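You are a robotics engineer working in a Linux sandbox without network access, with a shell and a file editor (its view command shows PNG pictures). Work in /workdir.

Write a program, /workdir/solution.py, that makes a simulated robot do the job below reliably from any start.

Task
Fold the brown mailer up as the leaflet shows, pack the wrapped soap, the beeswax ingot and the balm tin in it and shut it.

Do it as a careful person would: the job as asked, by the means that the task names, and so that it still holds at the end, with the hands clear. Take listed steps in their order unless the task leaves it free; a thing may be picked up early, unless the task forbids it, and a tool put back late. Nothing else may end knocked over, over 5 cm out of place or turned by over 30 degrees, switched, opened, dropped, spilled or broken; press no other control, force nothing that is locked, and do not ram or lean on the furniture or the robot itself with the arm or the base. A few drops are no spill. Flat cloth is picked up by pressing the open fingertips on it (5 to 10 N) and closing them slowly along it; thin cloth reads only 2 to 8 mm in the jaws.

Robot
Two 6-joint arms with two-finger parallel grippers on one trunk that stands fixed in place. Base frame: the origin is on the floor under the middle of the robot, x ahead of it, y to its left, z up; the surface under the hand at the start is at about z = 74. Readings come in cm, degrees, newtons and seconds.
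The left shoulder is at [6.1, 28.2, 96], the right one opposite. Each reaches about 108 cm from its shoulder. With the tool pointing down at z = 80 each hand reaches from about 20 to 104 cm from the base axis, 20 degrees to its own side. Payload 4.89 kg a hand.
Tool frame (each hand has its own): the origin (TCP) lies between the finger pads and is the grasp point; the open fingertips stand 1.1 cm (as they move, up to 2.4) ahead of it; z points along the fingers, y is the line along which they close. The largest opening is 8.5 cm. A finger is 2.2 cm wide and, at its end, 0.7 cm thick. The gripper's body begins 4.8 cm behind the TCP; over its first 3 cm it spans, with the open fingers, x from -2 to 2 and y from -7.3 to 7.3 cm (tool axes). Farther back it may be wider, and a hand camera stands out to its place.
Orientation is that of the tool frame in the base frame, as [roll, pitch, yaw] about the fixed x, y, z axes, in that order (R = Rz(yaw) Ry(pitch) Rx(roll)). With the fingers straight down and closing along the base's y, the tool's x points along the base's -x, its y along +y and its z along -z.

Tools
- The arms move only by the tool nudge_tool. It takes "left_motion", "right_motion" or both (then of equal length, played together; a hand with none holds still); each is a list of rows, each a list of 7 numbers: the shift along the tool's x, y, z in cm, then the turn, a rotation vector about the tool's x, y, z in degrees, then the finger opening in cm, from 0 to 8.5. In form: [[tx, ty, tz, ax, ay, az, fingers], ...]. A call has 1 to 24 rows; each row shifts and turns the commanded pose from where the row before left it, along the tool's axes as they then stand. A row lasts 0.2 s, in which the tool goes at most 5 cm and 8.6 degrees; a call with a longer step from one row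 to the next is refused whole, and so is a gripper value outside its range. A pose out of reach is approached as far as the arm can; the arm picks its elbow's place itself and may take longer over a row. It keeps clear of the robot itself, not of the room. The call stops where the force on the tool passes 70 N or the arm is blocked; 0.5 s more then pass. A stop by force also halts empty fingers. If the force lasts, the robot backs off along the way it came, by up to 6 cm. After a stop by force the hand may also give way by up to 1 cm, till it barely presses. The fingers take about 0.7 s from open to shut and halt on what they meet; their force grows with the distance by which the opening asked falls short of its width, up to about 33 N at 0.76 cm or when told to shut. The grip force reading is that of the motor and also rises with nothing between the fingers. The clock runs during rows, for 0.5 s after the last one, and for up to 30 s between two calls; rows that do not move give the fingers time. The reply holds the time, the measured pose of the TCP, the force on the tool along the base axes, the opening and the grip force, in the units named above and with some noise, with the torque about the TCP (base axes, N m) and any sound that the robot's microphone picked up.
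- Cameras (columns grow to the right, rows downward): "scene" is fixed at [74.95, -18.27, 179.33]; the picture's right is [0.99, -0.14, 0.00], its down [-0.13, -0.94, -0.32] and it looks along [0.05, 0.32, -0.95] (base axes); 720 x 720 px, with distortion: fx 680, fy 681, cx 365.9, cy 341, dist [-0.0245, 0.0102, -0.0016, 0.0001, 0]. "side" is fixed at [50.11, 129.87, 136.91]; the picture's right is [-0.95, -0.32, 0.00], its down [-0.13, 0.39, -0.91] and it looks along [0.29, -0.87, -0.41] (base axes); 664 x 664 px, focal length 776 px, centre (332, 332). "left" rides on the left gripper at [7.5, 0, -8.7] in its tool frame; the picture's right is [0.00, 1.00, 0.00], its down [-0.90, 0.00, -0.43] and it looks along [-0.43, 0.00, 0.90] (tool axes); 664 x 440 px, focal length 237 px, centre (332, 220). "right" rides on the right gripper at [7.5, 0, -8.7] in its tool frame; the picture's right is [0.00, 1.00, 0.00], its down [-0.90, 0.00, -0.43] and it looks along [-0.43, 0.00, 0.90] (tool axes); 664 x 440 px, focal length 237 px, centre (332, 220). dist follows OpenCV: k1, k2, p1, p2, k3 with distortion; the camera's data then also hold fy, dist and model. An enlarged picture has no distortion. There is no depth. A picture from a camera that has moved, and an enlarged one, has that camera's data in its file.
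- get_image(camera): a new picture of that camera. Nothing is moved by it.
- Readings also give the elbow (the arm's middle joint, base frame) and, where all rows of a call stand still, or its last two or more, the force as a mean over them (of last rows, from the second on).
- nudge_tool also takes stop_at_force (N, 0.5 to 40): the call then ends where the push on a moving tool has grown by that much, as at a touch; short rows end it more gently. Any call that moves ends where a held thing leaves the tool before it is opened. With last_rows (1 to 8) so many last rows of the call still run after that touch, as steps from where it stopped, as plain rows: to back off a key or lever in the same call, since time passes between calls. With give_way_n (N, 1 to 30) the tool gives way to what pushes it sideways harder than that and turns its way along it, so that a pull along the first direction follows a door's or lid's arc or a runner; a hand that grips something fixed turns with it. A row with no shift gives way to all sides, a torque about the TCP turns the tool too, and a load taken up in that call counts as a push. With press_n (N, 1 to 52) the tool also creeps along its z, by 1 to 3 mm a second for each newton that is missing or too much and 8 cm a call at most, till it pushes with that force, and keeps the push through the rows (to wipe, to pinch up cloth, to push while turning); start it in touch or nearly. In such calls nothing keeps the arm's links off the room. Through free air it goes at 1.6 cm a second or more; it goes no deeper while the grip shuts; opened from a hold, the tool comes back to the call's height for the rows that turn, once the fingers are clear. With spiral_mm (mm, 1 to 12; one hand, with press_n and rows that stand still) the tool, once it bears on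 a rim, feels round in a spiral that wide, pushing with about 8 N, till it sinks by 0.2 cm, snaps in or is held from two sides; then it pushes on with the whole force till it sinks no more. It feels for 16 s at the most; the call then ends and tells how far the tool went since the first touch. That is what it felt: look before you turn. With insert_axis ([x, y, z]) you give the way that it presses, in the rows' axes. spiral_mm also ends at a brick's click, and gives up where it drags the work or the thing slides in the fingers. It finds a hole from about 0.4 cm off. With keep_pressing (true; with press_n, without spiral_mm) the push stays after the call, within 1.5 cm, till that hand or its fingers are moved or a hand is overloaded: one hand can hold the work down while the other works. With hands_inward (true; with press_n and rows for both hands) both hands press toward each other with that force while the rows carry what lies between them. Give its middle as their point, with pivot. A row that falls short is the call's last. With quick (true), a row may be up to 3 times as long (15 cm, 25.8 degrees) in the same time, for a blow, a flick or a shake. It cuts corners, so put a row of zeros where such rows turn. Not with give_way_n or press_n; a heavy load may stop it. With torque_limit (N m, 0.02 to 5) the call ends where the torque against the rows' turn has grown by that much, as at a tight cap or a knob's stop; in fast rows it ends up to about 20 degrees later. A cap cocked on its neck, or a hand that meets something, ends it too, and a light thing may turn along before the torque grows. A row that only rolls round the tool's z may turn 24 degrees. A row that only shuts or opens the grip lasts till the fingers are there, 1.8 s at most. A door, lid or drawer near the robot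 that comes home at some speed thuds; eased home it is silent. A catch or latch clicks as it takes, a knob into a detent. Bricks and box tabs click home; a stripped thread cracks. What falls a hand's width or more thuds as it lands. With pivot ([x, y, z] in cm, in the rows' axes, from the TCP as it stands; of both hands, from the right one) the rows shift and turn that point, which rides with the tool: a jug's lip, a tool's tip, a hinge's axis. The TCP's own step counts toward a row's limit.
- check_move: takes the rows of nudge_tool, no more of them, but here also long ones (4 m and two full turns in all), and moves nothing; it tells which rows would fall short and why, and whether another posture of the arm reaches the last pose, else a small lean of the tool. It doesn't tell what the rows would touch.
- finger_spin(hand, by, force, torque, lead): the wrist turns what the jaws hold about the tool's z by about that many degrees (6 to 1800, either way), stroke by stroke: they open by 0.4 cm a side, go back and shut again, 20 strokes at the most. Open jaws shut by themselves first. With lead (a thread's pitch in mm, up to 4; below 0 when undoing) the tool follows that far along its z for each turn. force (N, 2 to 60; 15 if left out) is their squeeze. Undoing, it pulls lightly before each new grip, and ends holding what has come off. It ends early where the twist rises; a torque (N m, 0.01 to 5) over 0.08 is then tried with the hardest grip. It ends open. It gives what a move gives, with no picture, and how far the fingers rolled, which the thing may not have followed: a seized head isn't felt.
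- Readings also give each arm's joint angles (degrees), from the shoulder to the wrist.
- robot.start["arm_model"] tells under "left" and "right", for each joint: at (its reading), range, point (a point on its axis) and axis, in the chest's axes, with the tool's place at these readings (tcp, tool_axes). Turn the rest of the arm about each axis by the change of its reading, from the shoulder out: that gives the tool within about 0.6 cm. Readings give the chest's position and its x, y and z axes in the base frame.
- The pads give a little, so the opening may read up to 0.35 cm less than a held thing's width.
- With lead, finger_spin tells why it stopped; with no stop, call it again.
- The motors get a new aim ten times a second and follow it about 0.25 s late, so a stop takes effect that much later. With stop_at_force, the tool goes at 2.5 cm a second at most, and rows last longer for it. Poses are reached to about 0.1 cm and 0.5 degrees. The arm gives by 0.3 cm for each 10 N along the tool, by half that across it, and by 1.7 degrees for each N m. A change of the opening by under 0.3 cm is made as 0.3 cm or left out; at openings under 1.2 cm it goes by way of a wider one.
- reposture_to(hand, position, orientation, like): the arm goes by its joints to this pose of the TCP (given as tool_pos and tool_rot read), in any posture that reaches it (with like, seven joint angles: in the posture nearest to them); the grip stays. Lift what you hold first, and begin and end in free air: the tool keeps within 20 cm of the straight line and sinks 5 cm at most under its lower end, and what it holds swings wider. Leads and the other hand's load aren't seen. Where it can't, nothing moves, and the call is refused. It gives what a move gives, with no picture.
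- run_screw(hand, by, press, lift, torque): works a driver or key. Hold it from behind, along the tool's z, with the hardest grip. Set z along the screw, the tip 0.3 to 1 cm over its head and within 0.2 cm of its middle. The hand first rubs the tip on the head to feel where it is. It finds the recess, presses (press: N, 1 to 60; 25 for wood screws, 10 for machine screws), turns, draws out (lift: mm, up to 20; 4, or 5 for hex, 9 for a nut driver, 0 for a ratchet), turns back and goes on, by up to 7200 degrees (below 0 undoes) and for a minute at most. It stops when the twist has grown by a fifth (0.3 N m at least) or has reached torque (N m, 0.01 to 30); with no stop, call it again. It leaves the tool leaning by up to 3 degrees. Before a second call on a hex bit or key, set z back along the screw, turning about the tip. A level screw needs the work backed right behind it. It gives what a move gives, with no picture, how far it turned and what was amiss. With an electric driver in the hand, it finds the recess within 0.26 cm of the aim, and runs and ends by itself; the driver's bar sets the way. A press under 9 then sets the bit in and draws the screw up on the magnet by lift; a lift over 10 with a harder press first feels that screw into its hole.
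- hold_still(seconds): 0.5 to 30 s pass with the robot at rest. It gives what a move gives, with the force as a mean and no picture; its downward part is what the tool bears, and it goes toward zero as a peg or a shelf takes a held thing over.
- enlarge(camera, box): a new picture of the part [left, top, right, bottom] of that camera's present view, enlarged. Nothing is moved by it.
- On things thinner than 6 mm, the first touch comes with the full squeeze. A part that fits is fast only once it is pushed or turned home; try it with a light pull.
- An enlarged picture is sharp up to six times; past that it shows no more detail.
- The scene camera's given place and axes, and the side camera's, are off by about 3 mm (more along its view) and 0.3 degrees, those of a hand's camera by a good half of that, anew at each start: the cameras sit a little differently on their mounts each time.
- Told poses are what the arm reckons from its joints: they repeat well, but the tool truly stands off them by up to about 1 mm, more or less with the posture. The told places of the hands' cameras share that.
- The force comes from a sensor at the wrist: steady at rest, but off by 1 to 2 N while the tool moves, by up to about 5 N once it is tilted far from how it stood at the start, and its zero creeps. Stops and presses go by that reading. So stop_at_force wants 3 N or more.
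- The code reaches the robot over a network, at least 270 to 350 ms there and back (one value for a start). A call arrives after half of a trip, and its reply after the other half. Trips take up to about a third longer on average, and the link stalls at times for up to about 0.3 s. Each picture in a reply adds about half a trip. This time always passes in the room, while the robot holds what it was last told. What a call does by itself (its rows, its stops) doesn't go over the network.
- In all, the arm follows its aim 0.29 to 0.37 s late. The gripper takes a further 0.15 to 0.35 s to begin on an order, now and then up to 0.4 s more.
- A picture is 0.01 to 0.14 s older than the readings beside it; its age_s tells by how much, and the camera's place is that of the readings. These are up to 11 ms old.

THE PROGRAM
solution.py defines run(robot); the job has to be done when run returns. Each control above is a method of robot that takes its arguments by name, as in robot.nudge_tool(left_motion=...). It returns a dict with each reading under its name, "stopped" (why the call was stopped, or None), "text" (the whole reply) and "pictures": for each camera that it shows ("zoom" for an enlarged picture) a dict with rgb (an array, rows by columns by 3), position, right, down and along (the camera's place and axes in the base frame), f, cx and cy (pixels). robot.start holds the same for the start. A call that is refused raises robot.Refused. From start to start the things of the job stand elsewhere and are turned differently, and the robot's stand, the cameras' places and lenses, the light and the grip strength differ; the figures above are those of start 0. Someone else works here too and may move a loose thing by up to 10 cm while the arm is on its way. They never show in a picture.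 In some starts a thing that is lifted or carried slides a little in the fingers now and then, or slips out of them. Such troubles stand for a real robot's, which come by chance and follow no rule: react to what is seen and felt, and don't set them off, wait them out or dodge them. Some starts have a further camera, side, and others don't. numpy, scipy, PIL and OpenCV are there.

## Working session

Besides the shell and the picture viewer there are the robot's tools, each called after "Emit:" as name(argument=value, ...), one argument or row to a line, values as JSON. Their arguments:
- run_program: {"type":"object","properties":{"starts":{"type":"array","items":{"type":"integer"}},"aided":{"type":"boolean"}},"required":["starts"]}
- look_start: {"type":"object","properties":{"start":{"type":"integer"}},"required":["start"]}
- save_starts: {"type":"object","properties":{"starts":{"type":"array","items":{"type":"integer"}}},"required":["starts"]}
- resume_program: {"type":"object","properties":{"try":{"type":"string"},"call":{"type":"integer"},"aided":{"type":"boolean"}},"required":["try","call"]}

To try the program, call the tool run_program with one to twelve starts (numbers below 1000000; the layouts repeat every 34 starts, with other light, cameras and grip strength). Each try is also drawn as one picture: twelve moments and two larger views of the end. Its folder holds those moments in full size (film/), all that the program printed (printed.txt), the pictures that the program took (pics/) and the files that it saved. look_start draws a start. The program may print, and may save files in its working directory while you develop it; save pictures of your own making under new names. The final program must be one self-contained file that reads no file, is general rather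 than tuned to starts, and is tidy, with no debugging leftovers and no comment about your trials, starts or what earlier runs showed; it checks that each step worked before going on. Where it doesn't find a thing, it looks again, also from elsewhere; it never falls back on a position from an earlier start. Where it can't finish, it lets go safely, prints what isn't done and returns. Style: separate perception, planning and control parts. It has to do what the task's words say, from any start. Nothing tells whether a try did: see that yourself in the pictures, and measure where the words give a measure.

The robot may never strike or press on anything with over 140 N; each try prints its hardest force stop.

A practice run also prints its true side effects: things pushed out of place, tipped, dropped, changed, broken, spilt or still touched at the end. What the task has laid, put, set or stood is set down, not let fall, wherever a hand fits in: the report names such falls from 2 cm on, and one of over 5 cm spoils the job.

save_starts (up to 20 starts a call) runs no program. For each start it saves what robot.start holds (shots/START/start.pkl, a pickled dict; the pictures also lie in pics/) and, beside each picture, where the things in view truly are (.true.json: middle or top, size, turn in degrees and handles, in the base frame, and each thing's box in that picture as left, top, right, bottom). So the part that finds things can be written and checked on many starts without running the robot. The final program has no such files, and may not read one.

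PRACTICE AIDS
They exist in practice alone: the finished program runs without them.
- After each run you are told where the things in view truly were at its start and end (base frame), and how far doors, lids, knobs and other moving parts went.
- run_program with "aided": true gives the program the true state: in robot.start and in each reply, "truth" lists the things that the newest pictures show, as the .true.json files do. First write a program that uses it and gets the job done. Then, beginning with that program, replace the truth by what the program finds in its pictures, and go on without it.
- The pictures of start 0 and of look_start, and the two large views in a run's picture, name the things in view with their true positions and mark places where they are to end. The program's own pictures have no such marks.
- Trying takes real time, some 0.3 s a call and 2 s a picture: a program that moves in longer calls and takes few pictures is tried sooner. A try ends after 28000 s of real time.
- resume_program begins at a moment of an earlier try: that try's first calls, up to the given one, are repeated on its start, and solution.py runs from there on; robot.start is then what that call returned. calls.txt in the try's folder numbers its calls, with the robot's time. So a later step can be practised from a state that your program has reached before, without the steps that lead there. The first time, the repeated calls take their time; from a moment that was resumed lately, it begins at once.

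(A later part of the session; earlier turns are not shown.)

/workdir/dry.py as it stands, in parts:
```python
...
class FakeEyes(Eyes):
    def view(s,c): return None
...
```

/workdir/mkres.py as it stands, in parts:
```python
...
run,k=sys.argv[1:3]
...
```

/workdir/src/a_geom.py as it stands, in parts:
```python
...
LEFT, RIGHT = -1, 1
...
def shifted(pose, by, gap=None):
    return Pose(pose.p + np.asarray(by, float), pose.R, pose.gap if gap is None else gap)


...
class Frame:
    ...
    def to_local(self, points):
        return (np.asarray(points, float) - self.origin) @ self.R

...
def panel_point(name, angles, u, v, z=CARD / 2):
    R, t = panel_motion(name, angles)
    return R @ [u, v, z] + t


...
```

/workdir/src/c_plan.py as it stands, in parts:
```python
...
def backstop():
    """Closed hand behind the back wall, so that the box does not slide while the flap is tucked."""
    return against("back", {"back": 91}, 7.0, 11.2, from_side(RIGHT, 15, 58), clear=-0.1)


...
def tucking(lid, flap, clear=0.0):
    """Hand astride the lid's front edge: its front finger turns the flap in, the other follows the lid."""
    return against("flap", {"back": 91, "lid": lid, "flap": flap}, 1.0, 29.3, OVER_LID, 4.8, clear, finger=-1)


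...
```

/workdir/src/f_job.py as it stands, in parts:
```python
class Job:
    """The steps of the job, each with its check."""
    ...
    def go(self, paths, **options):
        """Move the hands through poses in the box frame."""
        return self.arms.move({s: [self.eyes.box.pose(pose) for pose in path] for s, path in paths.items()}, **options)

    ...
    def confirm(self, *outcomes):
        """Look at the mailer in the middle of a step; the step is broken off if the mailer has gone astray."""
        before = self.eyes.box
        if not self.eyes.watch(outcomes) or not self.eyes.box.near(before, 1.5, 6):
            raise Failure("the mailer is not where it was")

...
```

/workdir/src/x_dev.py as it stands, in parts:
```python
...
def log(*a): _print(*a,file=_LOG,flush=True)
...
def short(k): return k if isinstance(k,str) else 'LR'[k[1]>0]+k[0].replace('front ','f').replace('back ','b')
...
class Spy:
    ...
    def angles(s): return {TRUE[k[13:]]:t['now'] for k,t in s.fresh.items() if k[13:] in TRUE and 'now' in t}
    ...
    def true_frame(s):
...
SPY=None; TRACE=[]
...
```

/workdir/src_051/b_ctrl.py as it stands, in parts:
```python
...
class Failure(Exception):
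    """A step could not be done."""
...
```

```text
truly, parts that move: brown mailer front wall turns from 90 (shut) to 0 (open) degrees: 0 at the start, -2.1 to 139.1 on the way, 89.4 at the end; brown mailer left front ear turns from 90 (shut) to 0 (open) degrees: -0 at the start, -8.6 to 154.1 on the way, 89.6 at the end; brown mailer right front ear turns from 90 (shut) to 0 (open) degrees: -0 at the start, -8.6 to 144.2 on the way, 89.6 at the end; brown mailer left outer wall turns from 90 (shut) to 0 (open) degrees: 0 at the start, 0 to 90.4 on the way, 89.6 at the end; brown mailer right outer wall turns from 90 (shut) to 0 (open) degrees: 0 at the start, 0 to 94.7 on the way, 89.6 at the end; brown mailer left wall top turns from 90 (shut) to 0 (open) degrees: 0 at the start, 0 to 99 on the way, 92.4 at the end; brown mailer right wall top turns from 90 (shut) to 0 (open) degrees: 0 at the start, -0.7 to 92.1 on the way, 88 at the end; brown mailer left inner wall turns from 90 (shut) to 0 (open) degrees: 0 at the start, 0 to 108.8 on the way, 87 at the end
Setback: the good is not in the fingers
The mailer is folded, packed and shut.

start 211: the program ran to its end; ended at 951 s after 430 calls; force stops 0; side effects: none; picture: runs/057_start211/film.png
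truly, at the start (base frame, cm): brown mailer middle [78.8, 28.8, 74.1], turned -161.0 degrees; wrapped soap middle [77.1, -26.0, 75.8], turned -150.0 degrees; brown mailer inside top [79.0, 28.4, 74.3], turned -161.0 degrees; beeswax ingot middle [73.0, -18.9, 75.7], turned -150.0 degrees; balm tin middle [68.9, -11.8, 75.7], turned -150.0 degrees; brown mailer right front ear middle [63.5, 33.8, 74.1], turned to -0.0 degrees (shut 90.0, open 0.0); brown mailer right inner wall middle [58.8, 21.9, 74.1], turned to 0.0 degrees (shut 90.0, open 0.0); brown mailer right wall top middle [62.3, 23.1, 74.1], turned to 0.0 degrees (shut 90.0, open 0.0); brown mailer right outer wall middle [65.8, 24.3, 74.1], turned to -0.0 degrees (shut 90.0, open 0.0); order board middle [73.0, -18.9, 74.4], turned -150.0 degrees; brown mailer front wall middle [75.7, 38.1, 74.1], turned to 0.0 degrees (shut 90.0, open 0.0); brown mailer right back ear middle [69.8, 15.5, 74.1], turned to 0.0 degrees (shut 90.0, open 0.0); brown mailer right lid wing middle [74.1, 6.5, 74.1], turned to 0.0 degrees (shut 90.0, open 0.0); brown mailer back wall middle [82.0, 19.5, 74.1], turned to -0.0 degrees (shut 90.0, open 0.0)
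truly, at the end (base frame, cm): brown mailer middle [84.2, -0.1, 74.1], turned -82.0 degrees; wrapped soap middle [82.4, 6.6, 75.2], turned -171.0 degrees; brown mailer inside top [84.6, -0.1, 74.3], turned -82.0 degrees; beeswax ingot middle [84.2, -5.7, 75.1], turned -173.0 degrees; balm tin middle [84.4, 1.0, 75.1], turned -143.0 degrees; brown mailer tuck flap middle [79.4, -0.8, 89.7], turned to 60.1 degrees (shut 90.0, open 0.0); brown mailer front wall middle [77.8, -1.0, 77.5], turned to 89.6 degrees (shut 90.0, open 0.0); order board middle [73.0, -18.9, 74.4], turned -150.0 degrees; brown mailer right front ear middle [82.1, -10.5, 77.4], turned to 89.6 degrees (shut 90.0, open 0.0); brown mailer right lid wing middle [85.8, -9.3, 84.0], turned to 88.4 degrees (shut 90.0, open 0.0); brown mailer right wall top middle [85.6, -10.1, 80.9], turned to 90.4 degrees (shut 90.0, open 0.0); brown mailer lid middle [86.5, 0.2, 85.6], turned to 41.5 degrees (shut 90.0, open 0.0); brown mailer left front ear middle [79.3, 9.3, 77.4], turned to 89.6 degrees (shut 90.0, open 0.0); brown mailer left lid wing middle [83.3, 9.0, 84.0], turned to 89.6 degrees (shut 90.0, open 0.0); brown mailer right inner wall middle [85.5, -9.7, 77.6], turned to 89.0 degrees (shut 90.0, open 0.0); brown mailer right outer wall middle [85.6, -10.4, 77.6], turned to 89.6 degrees (shut 90.0, open 0.0)
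truly, parts that move: brown mailer right front ear turns from 90 (shut) to 0 (open) degrees: -0 at the start, -5.1 to 145.6 on the way, 89.6 at the end; brown mailer right inner wall turns from 90 (shut) to 0 (open) degrees: 0 at the start, 0 to 108 on the way, 89 at the end; brown mailer right wall top turns from 90 (shut) to 0 (open) degrees: 0 at the start, -0.7 to 98 on the way, 90.4 at the end; brown mailer right outer wall turns from 90 (shut) to 0 (open) degrees: -0 at the start, -0 to 94.7 on the way, 89.6 at the end; brown mailer front wall turns from 90 (shut) to 0 (open) degrees: 0 at the start, -1.9 to 137.4 on the way, 89.6 at the end; brown mailer right back ear turns from 90 (shut) to 0 (open) degrees: 0 at the start, -6.6 to 138.2 on the way, 89.6 at the end; brown mailer right lid wing turns from 90 (shut) to 0 (open) degrees: 0 at the start, 0 to 150.6 on the way, 88.4 at the end; brown mailer back wall turns from 90 (shut) to 0 (open) degrees: -0 at the start, -1 to 138.9 on the way, 89.8 at the end
Setback: the mailer is not where it was
Setback: the mailer is not where it was
Setback: the mailer is not where it was
Setback: the mailer is not where it was
Setback: the mailer is not where it was
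Setback: the mailer is not where it was
Setback: the mailer is not where it was
Setback: the mailer is not where it was
Setback: the mailer is not where it was
Giving up: the mailer could not be brought to its place. Not done: shut the lid
```

```bash
cd /workdir; ./lgs 057 6; grep -n "STEP" runs/057_start211/log.txt | tail -4
```

```text
== 057_start200 366 829.0 s enlarge
PRINT Setback: the beeswax ingot is no longer where it was seen
PRINT The mailer is folded, packed and shut.
  clicks: [152] [197]  squeezes: 4 ears2: 8 picks: 3 drags: 0 min share: =0.58 ->
== 057_start201 357 831.3 s enlarge
PRINT Setback: the balm tin is no longer where it was seen
PRINT The mailer is folded, packed and shut.
  clicks: [143] [189]  squeezes: 3 ears2: 8 picks: 3 drags: 0 min share: =0.53 ->
== 057_start202 348 814.8 s enlarge
PRINT The mailer is folded, packed and shut.
  clicks: [144] [188]  squeezes: 2 ears2: 8 picks: 3 drags: 0 min share: =0.53 ->
== 057_start203 347 800.2 s enlarge
PRINT The mailer is folded, packed and shut.
  clicks: [144] [190]  squeezes: 4 ears2: 8 picks: 3 drags: 0 min share: =0.56 ->
== 057_start204 358 834.6 s enlarge
PRINT Setback: the wrapped soap is no longer where it was seen
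PRINT The mailer is folded, packed and shut.
  clicks: [143] [189]  squeezes: 3 ears2: 8 picks: 3 drags: 0 min share: =0.54 ->
== 057_start205 363 844.1 s enlarge
PRINT Setback: the good is not in the fingers
PRINT The mailer is folded, packed and shut.
  clicks: [143] [188]  squeezes: 3 ears2: 8 picks: 4 drags: 0 min share: =0.54 ->
== 057_start206 347 848.5 s enlarge
PRINT The mailer is folded, packed and shut.
  clicks: [144] [189]  squeezes: 3 ears2: 8 picks: 3 drags: 0 min share: =0.58 ->
== 057_start207 345 797.0 s enlarge
PRINT The mailer is folded, packed and shut.
  clicks: [143] [187]  squeezes: 2 ears2: 8 picks: 3 drags: 0 min share: =0.57 ->
== 057_start208 346 808.6 s enlarge
PRINT The mailer is folded, packed and shut.
  clicks: [143] [187]  squeezes: 2 ears2: 8 picks: 3 drags: 0 min share: =0.53 ->
== 057_start209 346 808.8 s enlarge
PRINT The mailer is folded, packed and shut.
  clicks: [144] [189]  squeezes: 4 ears2: 8 picks: 3 drags: 0 min share: =0.55 ->
== 057_start210 373 866.1 s enlarge
PRINT Setback: the good is not in the fingers
PRINT The mailer is folded, packed and shut.
  clicks: [155] [199]  squeezes: 2 ears2: 8 picks: 4 drags: 0 min share: =0.53 ->
== 057_start211 430 950.9 s nudge_tool
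PRINT Setback: the mailer is not where it was
PRINT Setback: the mailer is not where it was
PRINT Setback: the mailer is not where it was
PRINT Setback: the mailer is not where it was
PRINT Setback: the mailer is not where it was
PRINT Setback: the mailer is not where it was
  clicks: [146] [191]  squeezes: 4 ears2: 8 picks: 3 drags: 0 min share: =0.50 ->
234:STEP 12 fold the right wing after call 282
247:STEP 13 fold the left wing after call 298
260:STEP 14 fold the tuck flap after call 314
273:STEP 15 shut the lid after call 330
```

```bash
cd /workdir; awk '/STEP 14/{f=1} f' runs/057_start211/log.txt | sed 's/  */ /g' | cut -c1-230 | head -60
```

```text
STEP 14 fold the tuck flap after call 314
[315] pinch_wall<hold_wall t=718.8 | r [ 9.87 -2.56 9.45] F[1 0 0] g3.2 p37
[318] LOOK confirm<pinch_wall watch s0.78 566 565 =0.80 -> True [ 69.17 21.96 -90.06] err [ 0.15 -0.03] -0.1 
[319] pinch_wall<hold_wall t=724.2 | r [ 9.81 -2.44 4.39] F[0 1 1] g0.96 p37
[320] hold_wall<fold_flap t=725.7 | r [ 9.79 -2.43 4.38] F[ 1 2 14] g0.96 p37
[321] fold_flap t=731.4 | l [-2.97 6.35 25.02] F[-1 0 1] g3.08 p-4 | r [ 9.8 -2.43 4.38] F[ 1 1 15] g0.96 p37
[322] fold_flap t=733.7 | l [-1.95 6.39 22.17] F[0 0 1] g0.33 p-4 | r [ 9.79 -2.43 4.38] F[ 0 -1 15] g0.96 p37
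[323] fold_flap t=738.6 | l [-1.99 3.77 19.3 ] F[ 3 -1 0] g0.33 p-6 | r [ 9.75 -2.39 4.37] F[ 0 1 15] g0.96 p37
[324] fold_flap t=746.4 | r [ 9.75 -2.39 4.39] F[ 0 2 14] g0.96 p37
[325] fold_flap t=750.7 | l [-4.44 -1. 24.89] F[0 0 0] g3.0 p-10 | r [ 9.75 -2.39 4.38] F[ 1 0 14] g0.96 p37
[326] free_wall<fold_flap t=753.8 | r [15.78 -4.52 13.4 ] F[0 0 0] g3.16 p34
[327] inspect t=758.9 | l [-24.15 -9.04 12.12] F[-1 0 0] g0.0 p-38 | r [23.79 -8.67 12.04] F[0 0 0] g0.0 p12
[330] LOOK inspect watch s0.86 771 668 600 769 723 600 =0.88 -> True [ 69.1 22.18 -90.19] err [ 0.02 -0.12] -0.2 flap=55:55(54)
STEP 15 shut the lid after call 330
[331] shut t=765.8 | r [6.89 7.61 5.03] F[0 1 1] g0.0 p16
[334] LOOK confirm<shut watch s0.85 602 599 =0.85 -> True [ 68.9 22.17 -90.9 ] err [ 0.04 -0.11] -0.2 
[335] shut t=773.4 | l [ 0.91 5.62 23.44] F[0 0 1] g4.84 p5
[336] shut t=779.0 | l [ 0.86 -2.66 11.99] F[-1 -2 3] g4.88 p6
[337] shut t=782.8 | l [ 0.82 -3.19 9.94] F[ 0 -1 23] g5.32 p6
[340] LOOK confirm<shut watch s0.82 421 422 =0.75 -> True [ 69.07 22.15 -91.08] err [ 0.08 -0.14] 0.2 back=91:91(91) lid=66:60(61) flap=108:99(102)
[341] shut t=787.1 | l [ 0.97 -6.14 9.06] F[-1 1 2] g8.55 p6
[342] shut t=790.1 TOUCH | l [ 1. -6.43 8.15] F[ 0 -1 3] g8.61 p7
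[343] shut t=797.9 
[344] shut t=800.0 | l [-16.97 -7.25 15.63] F[0 0 0] g8.52 p-16 | r [20.7 7.64 14.91] F[-1 0 0] g0.0 p6
[345] inspect t=804.7 | l [-23.8 -9.63 12. ] F[-1 0 0] g0.0 p-38 | r [24.15 -8.14 12.01] F[-1 0 0] g0.0 p12
[348] LOOK inspect watch s0.70 425 375 709 428 317 419 429 709 408 305 709 =0.87 -> True [ 67.52 22.8 -91.72] err [-0.17 -0.41] -0.2 flap=65:56(60) lid=45:41(42)
[349] pinch_wall<slide t=811.8 | l [-10.15 -2.8 9.66] F[-1 -2 1] g3.2 p-6
[352] LOOK confirm<pinch_wall watch s0.72 550 553 553 =0.83 -> True [ 69.17 20.77 -92.16] err [ 0.11 -0.03] -0.0 
PRINT Setback: the mailer is not where it was
[353] let_go<settle t=818.1 | l [-25.03 -8.08 15.22] F[-1 0 0] g5.24 p-23 | r [26.52 -9.06 16.57] F[0 0 0] g0.0 p8
[354] inspect<settle t=820.5 | l [-25. -10.15 12.06] F[-1 0 1] g0.0 p-38 | r [22.86 -7.9 12.01] F[0 0 1] g0.0 p12
[357] LOOK inspect<settle watch s0.91 709 709 709 =0.87 -> True [ 69.24 20.03 -90.49] err [ 0.11 -0.13] -0.2 
[358] pinch_wall<slide t=825.9 | l [-10.09 -2.76 9.73] F[-1 -1 2] g3.24 p-2
[361] LOOK confirm<pinch_wall watch s0.79 553 554 552 =0.83 -> True [ 70.9 17.95 -91.48] err [ 0.09 -0.01] 0.0 
PRINT Setback: the mailer is not where it was
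[362] let_go<settle t=832.5 | l [-27.93 -8.1 15.35] F[ 0 -1 0] g5.24 p-22 | r [ 23.67 -11.21 16.58] F[-1 0 0] g0.0 p8
[363] inspect<settle t=834.9 | l [-27.92 -11.64 12.05] F[0 0 0] g0.0 p-38 | r [20.03 -9.97 12. ] F[0 0 1] g0.0 p12
[366] LOOK inspect<settle watch s0.92 706 705 706 =0.87 -> True [ 70.96 17.28 -90.09] err [ 0.05 -0.14] -0.1 
[367] pinch_wall<slide t=840.2 | l [-10.1 -2.73 9.79] F[-1 -1 1] g3.2 p2
[370] LOOK confirm<pinch_wall watch s0.77 500 499 499 =0.79 -> True [ 72.75 15.4 -90.26] err [ 0.03 -0.05] -0.4 
PRINT Setback: the mailer is not where it was
[371] let_go<settle t=847.3 | l [-30.69 -7.68 15.44] F[-1 0 0] g5.2 p-21 | r [ 20.86 -13.52 16.58] F[-1 0 0] g0.0 p8
[372] inspect<settle t=849.9 | l [-30.67 -12.95 11.96] F[0 0 0] g0.0 p-38 | r [ 17.22 -12.27 12.03] F[-1 0 1] g0.0 p12
[375] LOOK inspect<settle watch s0.86 641 641 641 =0.81 -> True [ 72.83 14.74 -88.58] err [-0.02 -0.15] -0.1 
[376] pinch_wall<slide t=855.3 | l [-10.1 -2.72 9.89] F[-1 -1 2] g3.24 p5
[379] LOOK confirm<pinch_wall watch s0.71 462 467 467 =0.76 -> True [ 74.54 12.95 -89.09] err [-0.02 -0.06] -0.2 
PRINT Setback: the mailer is not where it was
[380] let_go<settle t=862.3 | l [-33.3 -7.24 15.52] F[-1 0 0] g5.24 p-20 | r [ 18.12 -15.7 16.6 ] F[0 0 0] g0.0 p8
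[381] inspect<settle t=864.8 | l [-33.38 -14.03 12.02] F[-1 0 0] g0.0 p-38 | r [ 14.51 -14.32 12.01] F[0 0 0] g0.0 p12
[384] LOOK inspect<settle watch s0.75 548 548 547 =0.76 -> True [ 74.6 12.17 -87.42] err [ 0.03 -0.13] -0.1 
[385] pinch_wall<slide t=871.0 | l [-10.23 -2.63 9.89] F[-1 -1 1] g3.16 p8
[388] LOOK confirm<pinch_wall watch s0.70 367 371 370 =0.68 -> True [ 76.37 10.27 -87.52] err [ 0.01 -0.03] 0.2 
PRINT Setback: the mailer is not where it was
[389] let_go<settle t=878.9 | l [-36.11 -6.44 15.61] F[-1 0 0] g5.16 p-19 | r [ 14.91 -17.88 16.6 ] F[0 0 0] g0.0 p8
[390] inspect<settle t=881.4 | l [-36.45 -14.87 12.08] F[0 0 1] g0.0 p-38 | r [ 11.32 -16.44 12. ] F[0 1 1] g0.0 p12
[393] LOOK inspect<settle watch s0.72 430 430 =0.68 -> True [ 76.58 9.5 -86.18] err [ 0.06 -0.15] -0.1 
[394] pinch_wall<slide t=886.7 | l [-10.15 -2.7 10. ] F[-1 0 1] g3.16 p10
[397] LOOK confirm<pinch_wall watch s0.66 327 326 327 =0.64 -> True [ 78.33 7.73 -86.37] err [ 0.02 -0.08] -0.3 
PRINT Setback: the mailer is not where it was
[398] let_go<settle t=894.2 | l [-38.85 -5.8 15.71] F[-1 0 0] g5.16 p-18 | r [ 11.9 -19.96 16.61] F[0 0 0] g0.0 p8
```

```bash
cd /workdir; for s in 200 201 202 203 204 205 206 207 208 209 210 211; do echo "-- $s"; awk '/STEP 15/{f=1} f' runs/057_start$s/log.txt | sed 's/  */ /g' | sed -n '3p;6,9p' | sed -E 's/LOOK confirm<shut watch.*-> True//; s/shut t=[0-9.]*//' | cut -c1-120 | tr '\n' ' '; echo; done; python3 lk.py 500 057_start211:340 057_start210:$(awk '/STEP 15/{f=1} f' runs/057_start210/log.txt | grep 'LOOK confirm<shut' | tail -1 | sed 's/\].*//; s/\[//'); cat lk.py
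```

```text
-- 200
[352]  [ 69.3 22.28 -90.07] err [-0. 0.01] 0.2  [355]  | l [ 0.99 -3.46 8.72] F[ 2 -1 2] g4.84 p6 [358]  [ 69.49 22.31 -90.57] err [-0.03 -0.02] 0.2 back=91:91(91) lid=66:70(70) flap=108:104(103) [359]  | l [ 1.15 -6.12 8.98] F[1 1 0] g8.52 p6 [360]  | l [ 1.16 -6.82 5.07] F[ 1 -1 9] g8.56 p7 
-- 201
[343]  [ 69.41 23.48 -90.71] err [0.02 0.11] 0.0  [346]  | l [ 0.87 -3.4 8.89] F[ 0 -3 5] g4.9 p5 [349]  [ 69.65 23.53 -91.47] err [-0.07 0.05] 0.0 back=91:92(91) lid=66:69(70) flap=108:103(104) [350]  | l [ 1.03 -6.03 8.88] F[1 0 0] g8.47 p5 [351]  | l [ 1.04 -6.7 5.08] F[ 1 -1 10] g8.57 p5 
-- 202
[334]  [ 69.29 22.13 -90.96] err [-0.02 0.1 ] 0.0  [337]  | l [ 0.93 -3.2 8.82] F[-1 -3 4] g4.88 p6 [340]  [ 69.56 22.22 -91.62] err [-0.12 0.06] 0.1 back=91:91(91) lid=66:70(71) flap=108:106(107) [341]  | l [ 1.14 -5.91 8.97] F[-1 0 2] g8.5 p6 [342]  TOUCH | l [ 1.09 -6.57 5.31] F[ 0 -2 4] g8.5 p6 
-- 203
[333]  [ 69.27 22.46 -90.13] err [-0.06 0.07] -0.1  [336]  | l [ 0.83 -3.36 8.74] F[-1 -2 5] g4.86 p6 [339]  [ 69.46 22.61 -90.71] err [-0.21 -0.05] 0.0 back=91:90(91) lid=66:70(69) flap=108:98(103) [340]  | l [ 1.02 -6.09 8.83] F[0 0 0] g8.51 p6 [341]  | l [ 0.98 -6.69 4.93] F[ 0 -2 10] g8.55 p6 
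-- 204
[344]  [ 69.4 22.3 -90.27] err [-0.05 -0. ] 0.2  [347]  | l [ 0.92 -3.33 8.83] F[-2 -1 2] g5.04 p6 [350]  [ 69.64 22.29 -90.7 ] err [0.01 0.04] 0.3 back=91:92(91) lid=66:68(69) flap=108:104(104) [351]  | l [ 1.13 -6.08 9.01] F[-1 0 0] g8.51 p6 [352]  | l [ 1.12 -6.73 5.06] F[-1 -1 8] g8.56 p7 
-- 205
[349]  [ 69.25 22.27 -90.67] err [0.04 0.06] 0.3  [352]  | l [ 0.89 -3.38 8.73] F[-2 -5 4] g5.0 p6 [355]  [ 69.43 22.28 -91.37] err [0.03 0.01] 0.1 back=91:92(91) lid=66:70(70) flap=108:104(104) [356]  | l [ 1.07 -6.02 8.81] F[-1 0 0] g8.53 p6 [357]  TOUCH | l [ 1.03 -6.71 5.13] F[ 0 -1 2] g8.53 p6 
-- 206
[333]  [ 69.58 22.56 -90.96] err [0.04 0.07] -0.2  [336]  | l [ 0.77 -3.28 8.87] F[-2 -4 7] g4.96 p6 [339]  [ 69.89 22.56 -91.59] err [ 0.04 -0. ] -0.1 back=91:92(91) lid=66:69(70) flap=108:101(103) [340]  | l [ 0.95 -5.94 8.88] F[-1 0 2] g8.51 p6 [341]  TOUCH | l [ 0.97 -6.62 5.2 ] F[ 0 -1 5] g8.57 p6 
-- 207
[331]  [ 69.34 22.26 -89.99] err [0.09 0.13] 0.2  [334]  | l [ 0.76 -3.42 8.86] F[ 0 -1 4] g4.92 p6 [337]  [ 69.46 22.33 -90.7 ] err [ 0. -0.14] 0.5 back=91:90(91) lid=66:70(69) flap=108:102(103) [338]  | l [ 0.99 -6.16 8.88] F[0 0 0] g8.51 p6 [339]  | l [ 0.96 -6.82 5.05] F[ 0 -2 10] g8.57 p7 
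-- 208
[332]  [ 69.47 24.3 -90.42] err [-0.05 -0.03] 0.1  [335]  | l [ 0.93 -3.35 8.83] F[-2 -5 3] g4.96 p4 | r [6.89 7.6 5.05] F[2 6 2] g0.0 p17 [338]  [ 69.67 24.28 -91.1 ] err [-0.03 -0.03] 0.1 back=91:92(91) lid=66:69(69) flap=108:100(104) [339]  | l [ 1.11 -6.01 8.9 ] F[-2 -1 -2] g8.47 p4 [340]  | l [ 1.11 -6.66 5.07] F[ 0 -3 9] g8.55 p4 
-- 209
[332]  [ 69.08 21.94 -91.13] err [-0.01 -0.02] 0.1  [335]  | l [ 0.95 -3.26 8.87] F[1 0 1] g4.9 p6 [338]  [ 69.36 21.96 -92.07] err [-0.03 -0.08] -0.0 back=91:92(91) lid=66:69(69) flap=108:104(103) [339]  | l [ 1.14 -6.02 9. ] F[1 2 0] g8.47 p6 [340]  | l [ 1.11 -6.7 5.01] F[1 1 7] g8.53 p7 
-- 210
[359]  [ 69.24 22.13 -89.95] err [0. 0.03] 0.3  [362]  | l [ 0.87 -3.21 8.88] F[ 1 -3 4] g4.96 p6 [365]  [ 69.59 22.15 -90.99] err [-0.05 0.09] 0.0 back=91:92(91) lid=66:68(69) flap=108:107(106) [366]  | l [ 1.08 -5.91 8.85] F[ 1 -1 0] g8.53 p6 [367]  TOUCH | l [ 1.05 -6.57 5.15] F[ 1 -2 2] g8.53 p7 
-- 211
[334]  [ 68.9 22.17 -90.9 ] err [ 0.04 -0.11] -0.2  [337]  | l [ 0.82 -3.19 9.94] F[ 0 -1 23] g5.32 p6 [340]  [ 69.07 22.15 -91.08] err [ 0.08 -0.14] 0.2 back=91:91(91) lid=66:60(61) flap=108:99(102) [341]  | l [ 0.97 -6.14 9.06] F[-1 1 2] g8.55 p6 [342]  TOUCH | l [ 1. -6.43 8.15] F[ 0 -1 3] g8.61 p7 
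"""loader for recorded looks"""
import pickle,glob,json,os
import numpy as np, cv2
from PIL import Image
def load(run):
    run=glob.glob(f'/workdir/runs/{run}')[0]
    L=pickle.load(open(run+'/looks.pkl','rb'))
    fs=[f for f in sorted(glob.glob(run+'/pics/*.png')) if '/000_' not in f]
    for l in L:
        l['files']=[fs[i] for c,i,d,g in l['pics']]; l['run']=os.path.basename(run)
    return L
def at(run,n): return min(load(run),key=lambda l:abs(l['n']-n))
def pic(l,k):
    d=dict(l['pics'][k][2]); d['rgb']=np.array(Image.open(l['files'][k]).convert('RGB')); return d
def sheet(ims,cols,w,out='/workdir/pics/m.png',labels=None):
    ims=[cv2.resize(i,(w,int(i.shape[0]*w/i.shape[1])),interpolation=cv2.INTER_AREA if i.shape[1]>w else cv2.INTER_CUBIC) for i in ims]
    h=max(i.shape[0] for i in ims); rows=(len(ims)+cols-1)//cols
    W=np.zeros((rows*h,cols*w,3),np.uint8)
    for k,i in enumerate(ims):
        if i.ndim==2: i=np.dstack([i]*3)
        i=np.ascontiguousarray(i)
        if labels: cv2.putText(i,str(labels[k]),(3,14),0,0.45,(255,0,0),1,cv2.LINE_AA)
        W[k//cols*h:k//cols*h+i.shape[0],k%cols*w:k%cols*w+w]=i
    Image.fromarray(W).save(out)
if __name__=='__main__':
    import sys
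    ims=[];lab=[]
    for a in sys.argv[2:]:
        run,n=a.split(':'); l=at(run,int(n))
        for k in range(len(l['pics'])): ims.append(pic(l,k)['rgb']); lab.append(f"{run} {l['n']} {l['pics'][k][0]}")
    sheet(ims,3,int(sys.argv[1]),labels=lab)
```

View /workdir/pics/m.png

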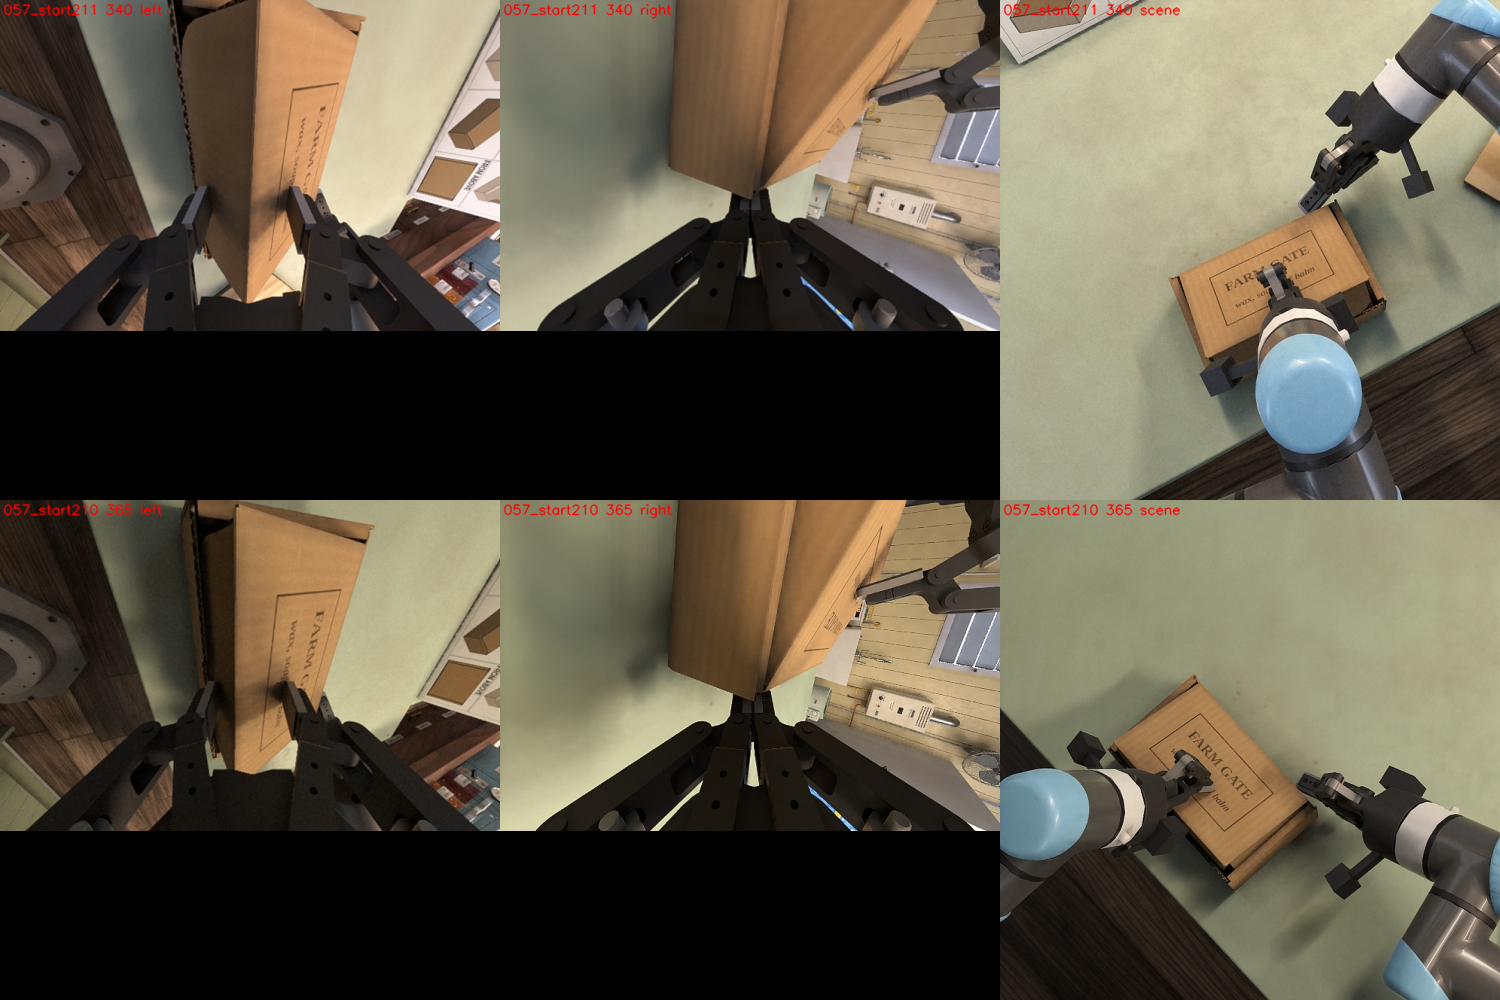

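```bash
cd /workdir; cat mkres.py; python3 mkres.py 057_start211 s15 16; cat > src/e_tuck.py <<'EOF'
def probe(self,tag):
    SPY.fresh={}; self.eyes.view('left'); self.eyes.view('right'); A=SPY.angles(); t=SPY.true_frame(); SPY.pics=[]
    tip=panel_point('flap',{'back':A.get('back',91),'lid':A.get('lid',0),'flap':A.get('flap',0)},0,31.83,0)
    log('PROBE',tag,{short(k):v for k,v in A.items() if k in('back','lid','flap','front') or k[0]=='wing'},'tip',tip[1:],'box',t and self.eyes.box.to_local(t.origin)[:2])
def shut(self):
    stop = backstop()
    self.go({RIGHT: [shifted(stop, by) for by in ((15, -6, 6), (12, 1, 4), (4, 1, 0), (0, 1, 0), (0, 0, 0))]})
    self.confirm()
    start = self.eyes.angles["lid"], self.eyes.angles["flap"]
    course = [start] + [q for q in ((15, 75), (33, 98), (48, 114), (52,115.3),(56,116.6),(60, 118), (68, 112)) if q[0] > start[0]]
    self.go({LEFT: [shifted(tucking(*start, 5), (-4, -3, 0)), tucking(*start, 3), tucking(*start, 0.3)]})
    for a, b in zip(course, course[1:]):
        self.go({LEFT: [tucking(*q)  for q in np.linspace(a, b, 7 if b[0]-a[0]>5 else 3)]})
        probe(self,b)
    raise Failure('end')
Job.shut=shut
Job.let_go=lambda s:None
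Job.fold=lambda s,a,*r,**k:a()
EOF
./mk dev e_res.py e_tuck.py
```

```text
"""python3 mkres.py RUN look-call|s<step> [end]  -> prints the RESUME line"""
import sys,pickle
from lk import *
run,k=sys.argv[1:3]
if k[0]=='s':
    n,S=pickle.load(open(f'runs/{run}/states.pkl','rb'))[int(k[1:])]; step=int(k[1:]); end=int(sys.argv[3])
else:
    l=at(run,int(k)); n,S,step,end=l['n'],l['after'],0,99
print(f'# {run} call {n}\nRESUME=dict(state={S!r},step={step},end={end})')
# 057_start211 call 330
RESUME=dict(state={'table': 73.94933056216578, 'mounts': {'left': [-0.0061987578882109, 0.03824054898646111, 0.3087439743995995, -0.025062144567445894, 0.18520093041515312, 0.0566019271774816], 'right': [-0.02500778894230643, 0.059904805283295864, -0.20619702408205984, -0.05080860518024783, -0.04234828143448437, 0.11822726195567262], 'scene': [-0.260572172822527, -0.07797315522066027, -0.17378793979174417, 0.0292484586572833, -0.2755863955642329, 0.0030240637367023454]}, 'desk': (56.95986706501939, 2.1001481703685903e-06, 73.94933056216578, -89.86638412155024), 'board': (72.90541234522574, -18.91998922137141, 73.94933056216578, 29.959787662373063), 'box': (69.100070727302, 22.179541592084743, 73.94933056216578, -90.19109311408106), 'folds': {'back': 89, 'front': 89, ('front ear', -1): 90, ('back ear', -1): 90, ('front ear', 1): 90, ('back ear', 1): 90, ('outer', 1): 90, ('top', 1): 90, ('inner', 1): 90, ('outer', -1): 90, ('top', -1): 90, ('inner', -1): 90, ('wing', 1): 88, ('wing', -1): 88, 'flap': 55}, 'angles': {'front': 89.8, 'back': 89.6, 'lid': -0.3, 'flap': 55.2, ('front ear', -1): 90.0, ('back ear', -1): 90.0, ('outer', -1): 91.2, ('top', -1): 89.5, ('inner', -1): 89.9, ('wing', -1): 89.0, ('front ear', 1): 90.0, ('back ear', 1): 90.0, ('outer', 1): 88.9, ('top', 1): 90.3, ('inner',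 1): 90.0, ('wing', 1): 88.2}, 'station': (69.40852830729688, 22.029092714039116, 73.94933056216578, -89.86638412155024), 'vacant': {-1: -2.1974841083686316, 1: -2.497359683584346}},step=15,end=16)
1718 solution.py
```

Emit:
resume_program(
  try="057_start211",
  call=330,
  aided=true,
)

```text
start 211: the program ran to its end; ended at 962 s after 100 calls; force stops 0; side effects: none; picture: runs/058_start211/film.png
truly, at the start (base frame, cm): brown mailer middle [78.8, 28.8, 74.1], turned -161.0 degrees; wrapped soap middle [77.1, -26.0, 75.8], turned -150.0 degrees; brown mailer inside top [79.0, 28.4, 74.3], turned -161.0 degrees; beeswax ingot middle [73.0, -18.9, 75.7], turned -150.0 degrees; balm tin middle [68.9, -11.8, 75.7], turned -150.0 degrees; brown mailer right front ear middle [63.5, 33.8, 74.1], turned to -0.0 degrees (shut 90.0, open 0.0); brown mailer right inner wall middle [58.8, 21.9, 74.1], turned to 0.0 degrees (shut 90.0, open 0.0); brown mailer right wall top middle [62.3, 23.1, 74.1], turned to 0.0 degrees (shut 90.0, open 0.0); brown mailer right outer wall middle [65.8, 24.3, 74.1], turned to -0.0 degrees (shut 90.0, open 0.0); order board middle [73.0, -18.9, 74.4], turned -150.0 degrees; brown mailer front wall middle [75.7, 38.1, 74.1], turned to 0.0 degrees (shut 90.0, open 0.0); brown mailer right back ear middle [69.8, 15.5, 74.1], turned to 0.0 degrees (shut 90.0, open 0.0); brown mailer right lid wing middle [74.1, 6.5, 74.1], turned to 0.0 degrees (shut 90.0, open 0.0); brown mailer back wall middle [82.0, 19.5, 74.1], turned to -0.0 degrees (shut 90.0, open 0.0)
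truly, at the end (base frame, cm): brown mailer middle [69.4, 22.7, 74.1], turned -90.0 degrees; wrapped soap middle [69.7, 29.7, 75.2], turned -180.0 degrees; brown mailer inside top [69.8, 22.7, 74.3], turned -90.0 degrees; beeswax ingot middle [69.9, 16.1, 75.1], turned -176.0 degrees; balm tin middle [71.8, 21.0, 75.1], turned -147.0 degrees; brown mailer back wall middle [75.8, 22.7, 77.6], turned to 89.2 degrees (shut 90.0, open 0.0); brown mailer right wall top middle [69.5, 12.6, 80.9], turned to 91.5 degrees (shut 90.0, open 0.0); brown mailer front wall middle [63.0, 22.6, 77.5], turned to 89.8 degrees (shut 90.0, open 0.0); brown mailer right inner wall middle [69.5, 13.0, 77.6], turned to 87.9 degrees (shut 90.0, open 0.0); brown mailer right outer wall middle [69.5, 12.3, 77.6], turned to 89.6 degrees (shut 90.0, open 0.0); brown mailer lid middle [76.1, 22.7, 87.2], turned to -1.0 degrees (shut 90.0, open 0.0); brown mailer right back ear middle [73.0, 12.7, 77.5], turned to 89.6 degrees (shut 90.0, open 0.0); brown mailer right front ear middle [65.9, 12.6, 77.4], turned to 89.6 degrees (shut 90.0, open 0.0); brown mailer right lid wing middle [73.6, 13.4, 87.4], turned to 89.0 degrees (shut 90.0, open 0.0); brown mailer left wall top middle [69.3, 32.7, 80.9], turned to 91.9 degrees (shut 90.0, open 0.0); brown mailer left inner wall middle [69.3, 32.3, 77.6], turned to 87.5 degrees (shut 90.0, open 0.0)
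truly, parts that move: brown mailer right front ear turns from 90 (shut) to 0 (open) degrees: -0 at the start, -5.1 to 145.6 on the way, 89.6 at the end; brown mailer right inner wall turns from 90 (shut) to 0 (open) degrees: 0 at the start, 0 to 108 on the way, 87.9 at the end; brown mailer right wall top turns from 90 (shut) to 0 (open) degrees: 0 at the start, -0.7 to 98 on the way, 91.5 at the end; brown mailer right outer wall turns from 90 (shut) to 0 (open) degrees: -0 at the start, -0 to 94.7 on the way, 89.6 at the end; brown mailer front wall turns from 90 (shut) to 0 (open) degrees: 0 at the start, -1.9 to 137.4 on the way, 89.8 at the end; brown mailer right back ear turns from 90 (shut) to 0 (open) degrees: 0 at the start, -6.6 to 138.2 on the way, 89.6 at the end; brown mailer right lid wing turns from 90 (shut) to 0 (open) degrees: 0 at the start, 0 to 150.6 on the way, 89 at the end; brown mailer back wall turns from 90 (shut) to 0 (open) degrees: -0 at the start, -1 to 138.9 on the way, 89.2 at the end
Giving up: the beeswax ingot does not come to lie in the tray. Not done: pack the beeswax ingot; pack the balm tin
```

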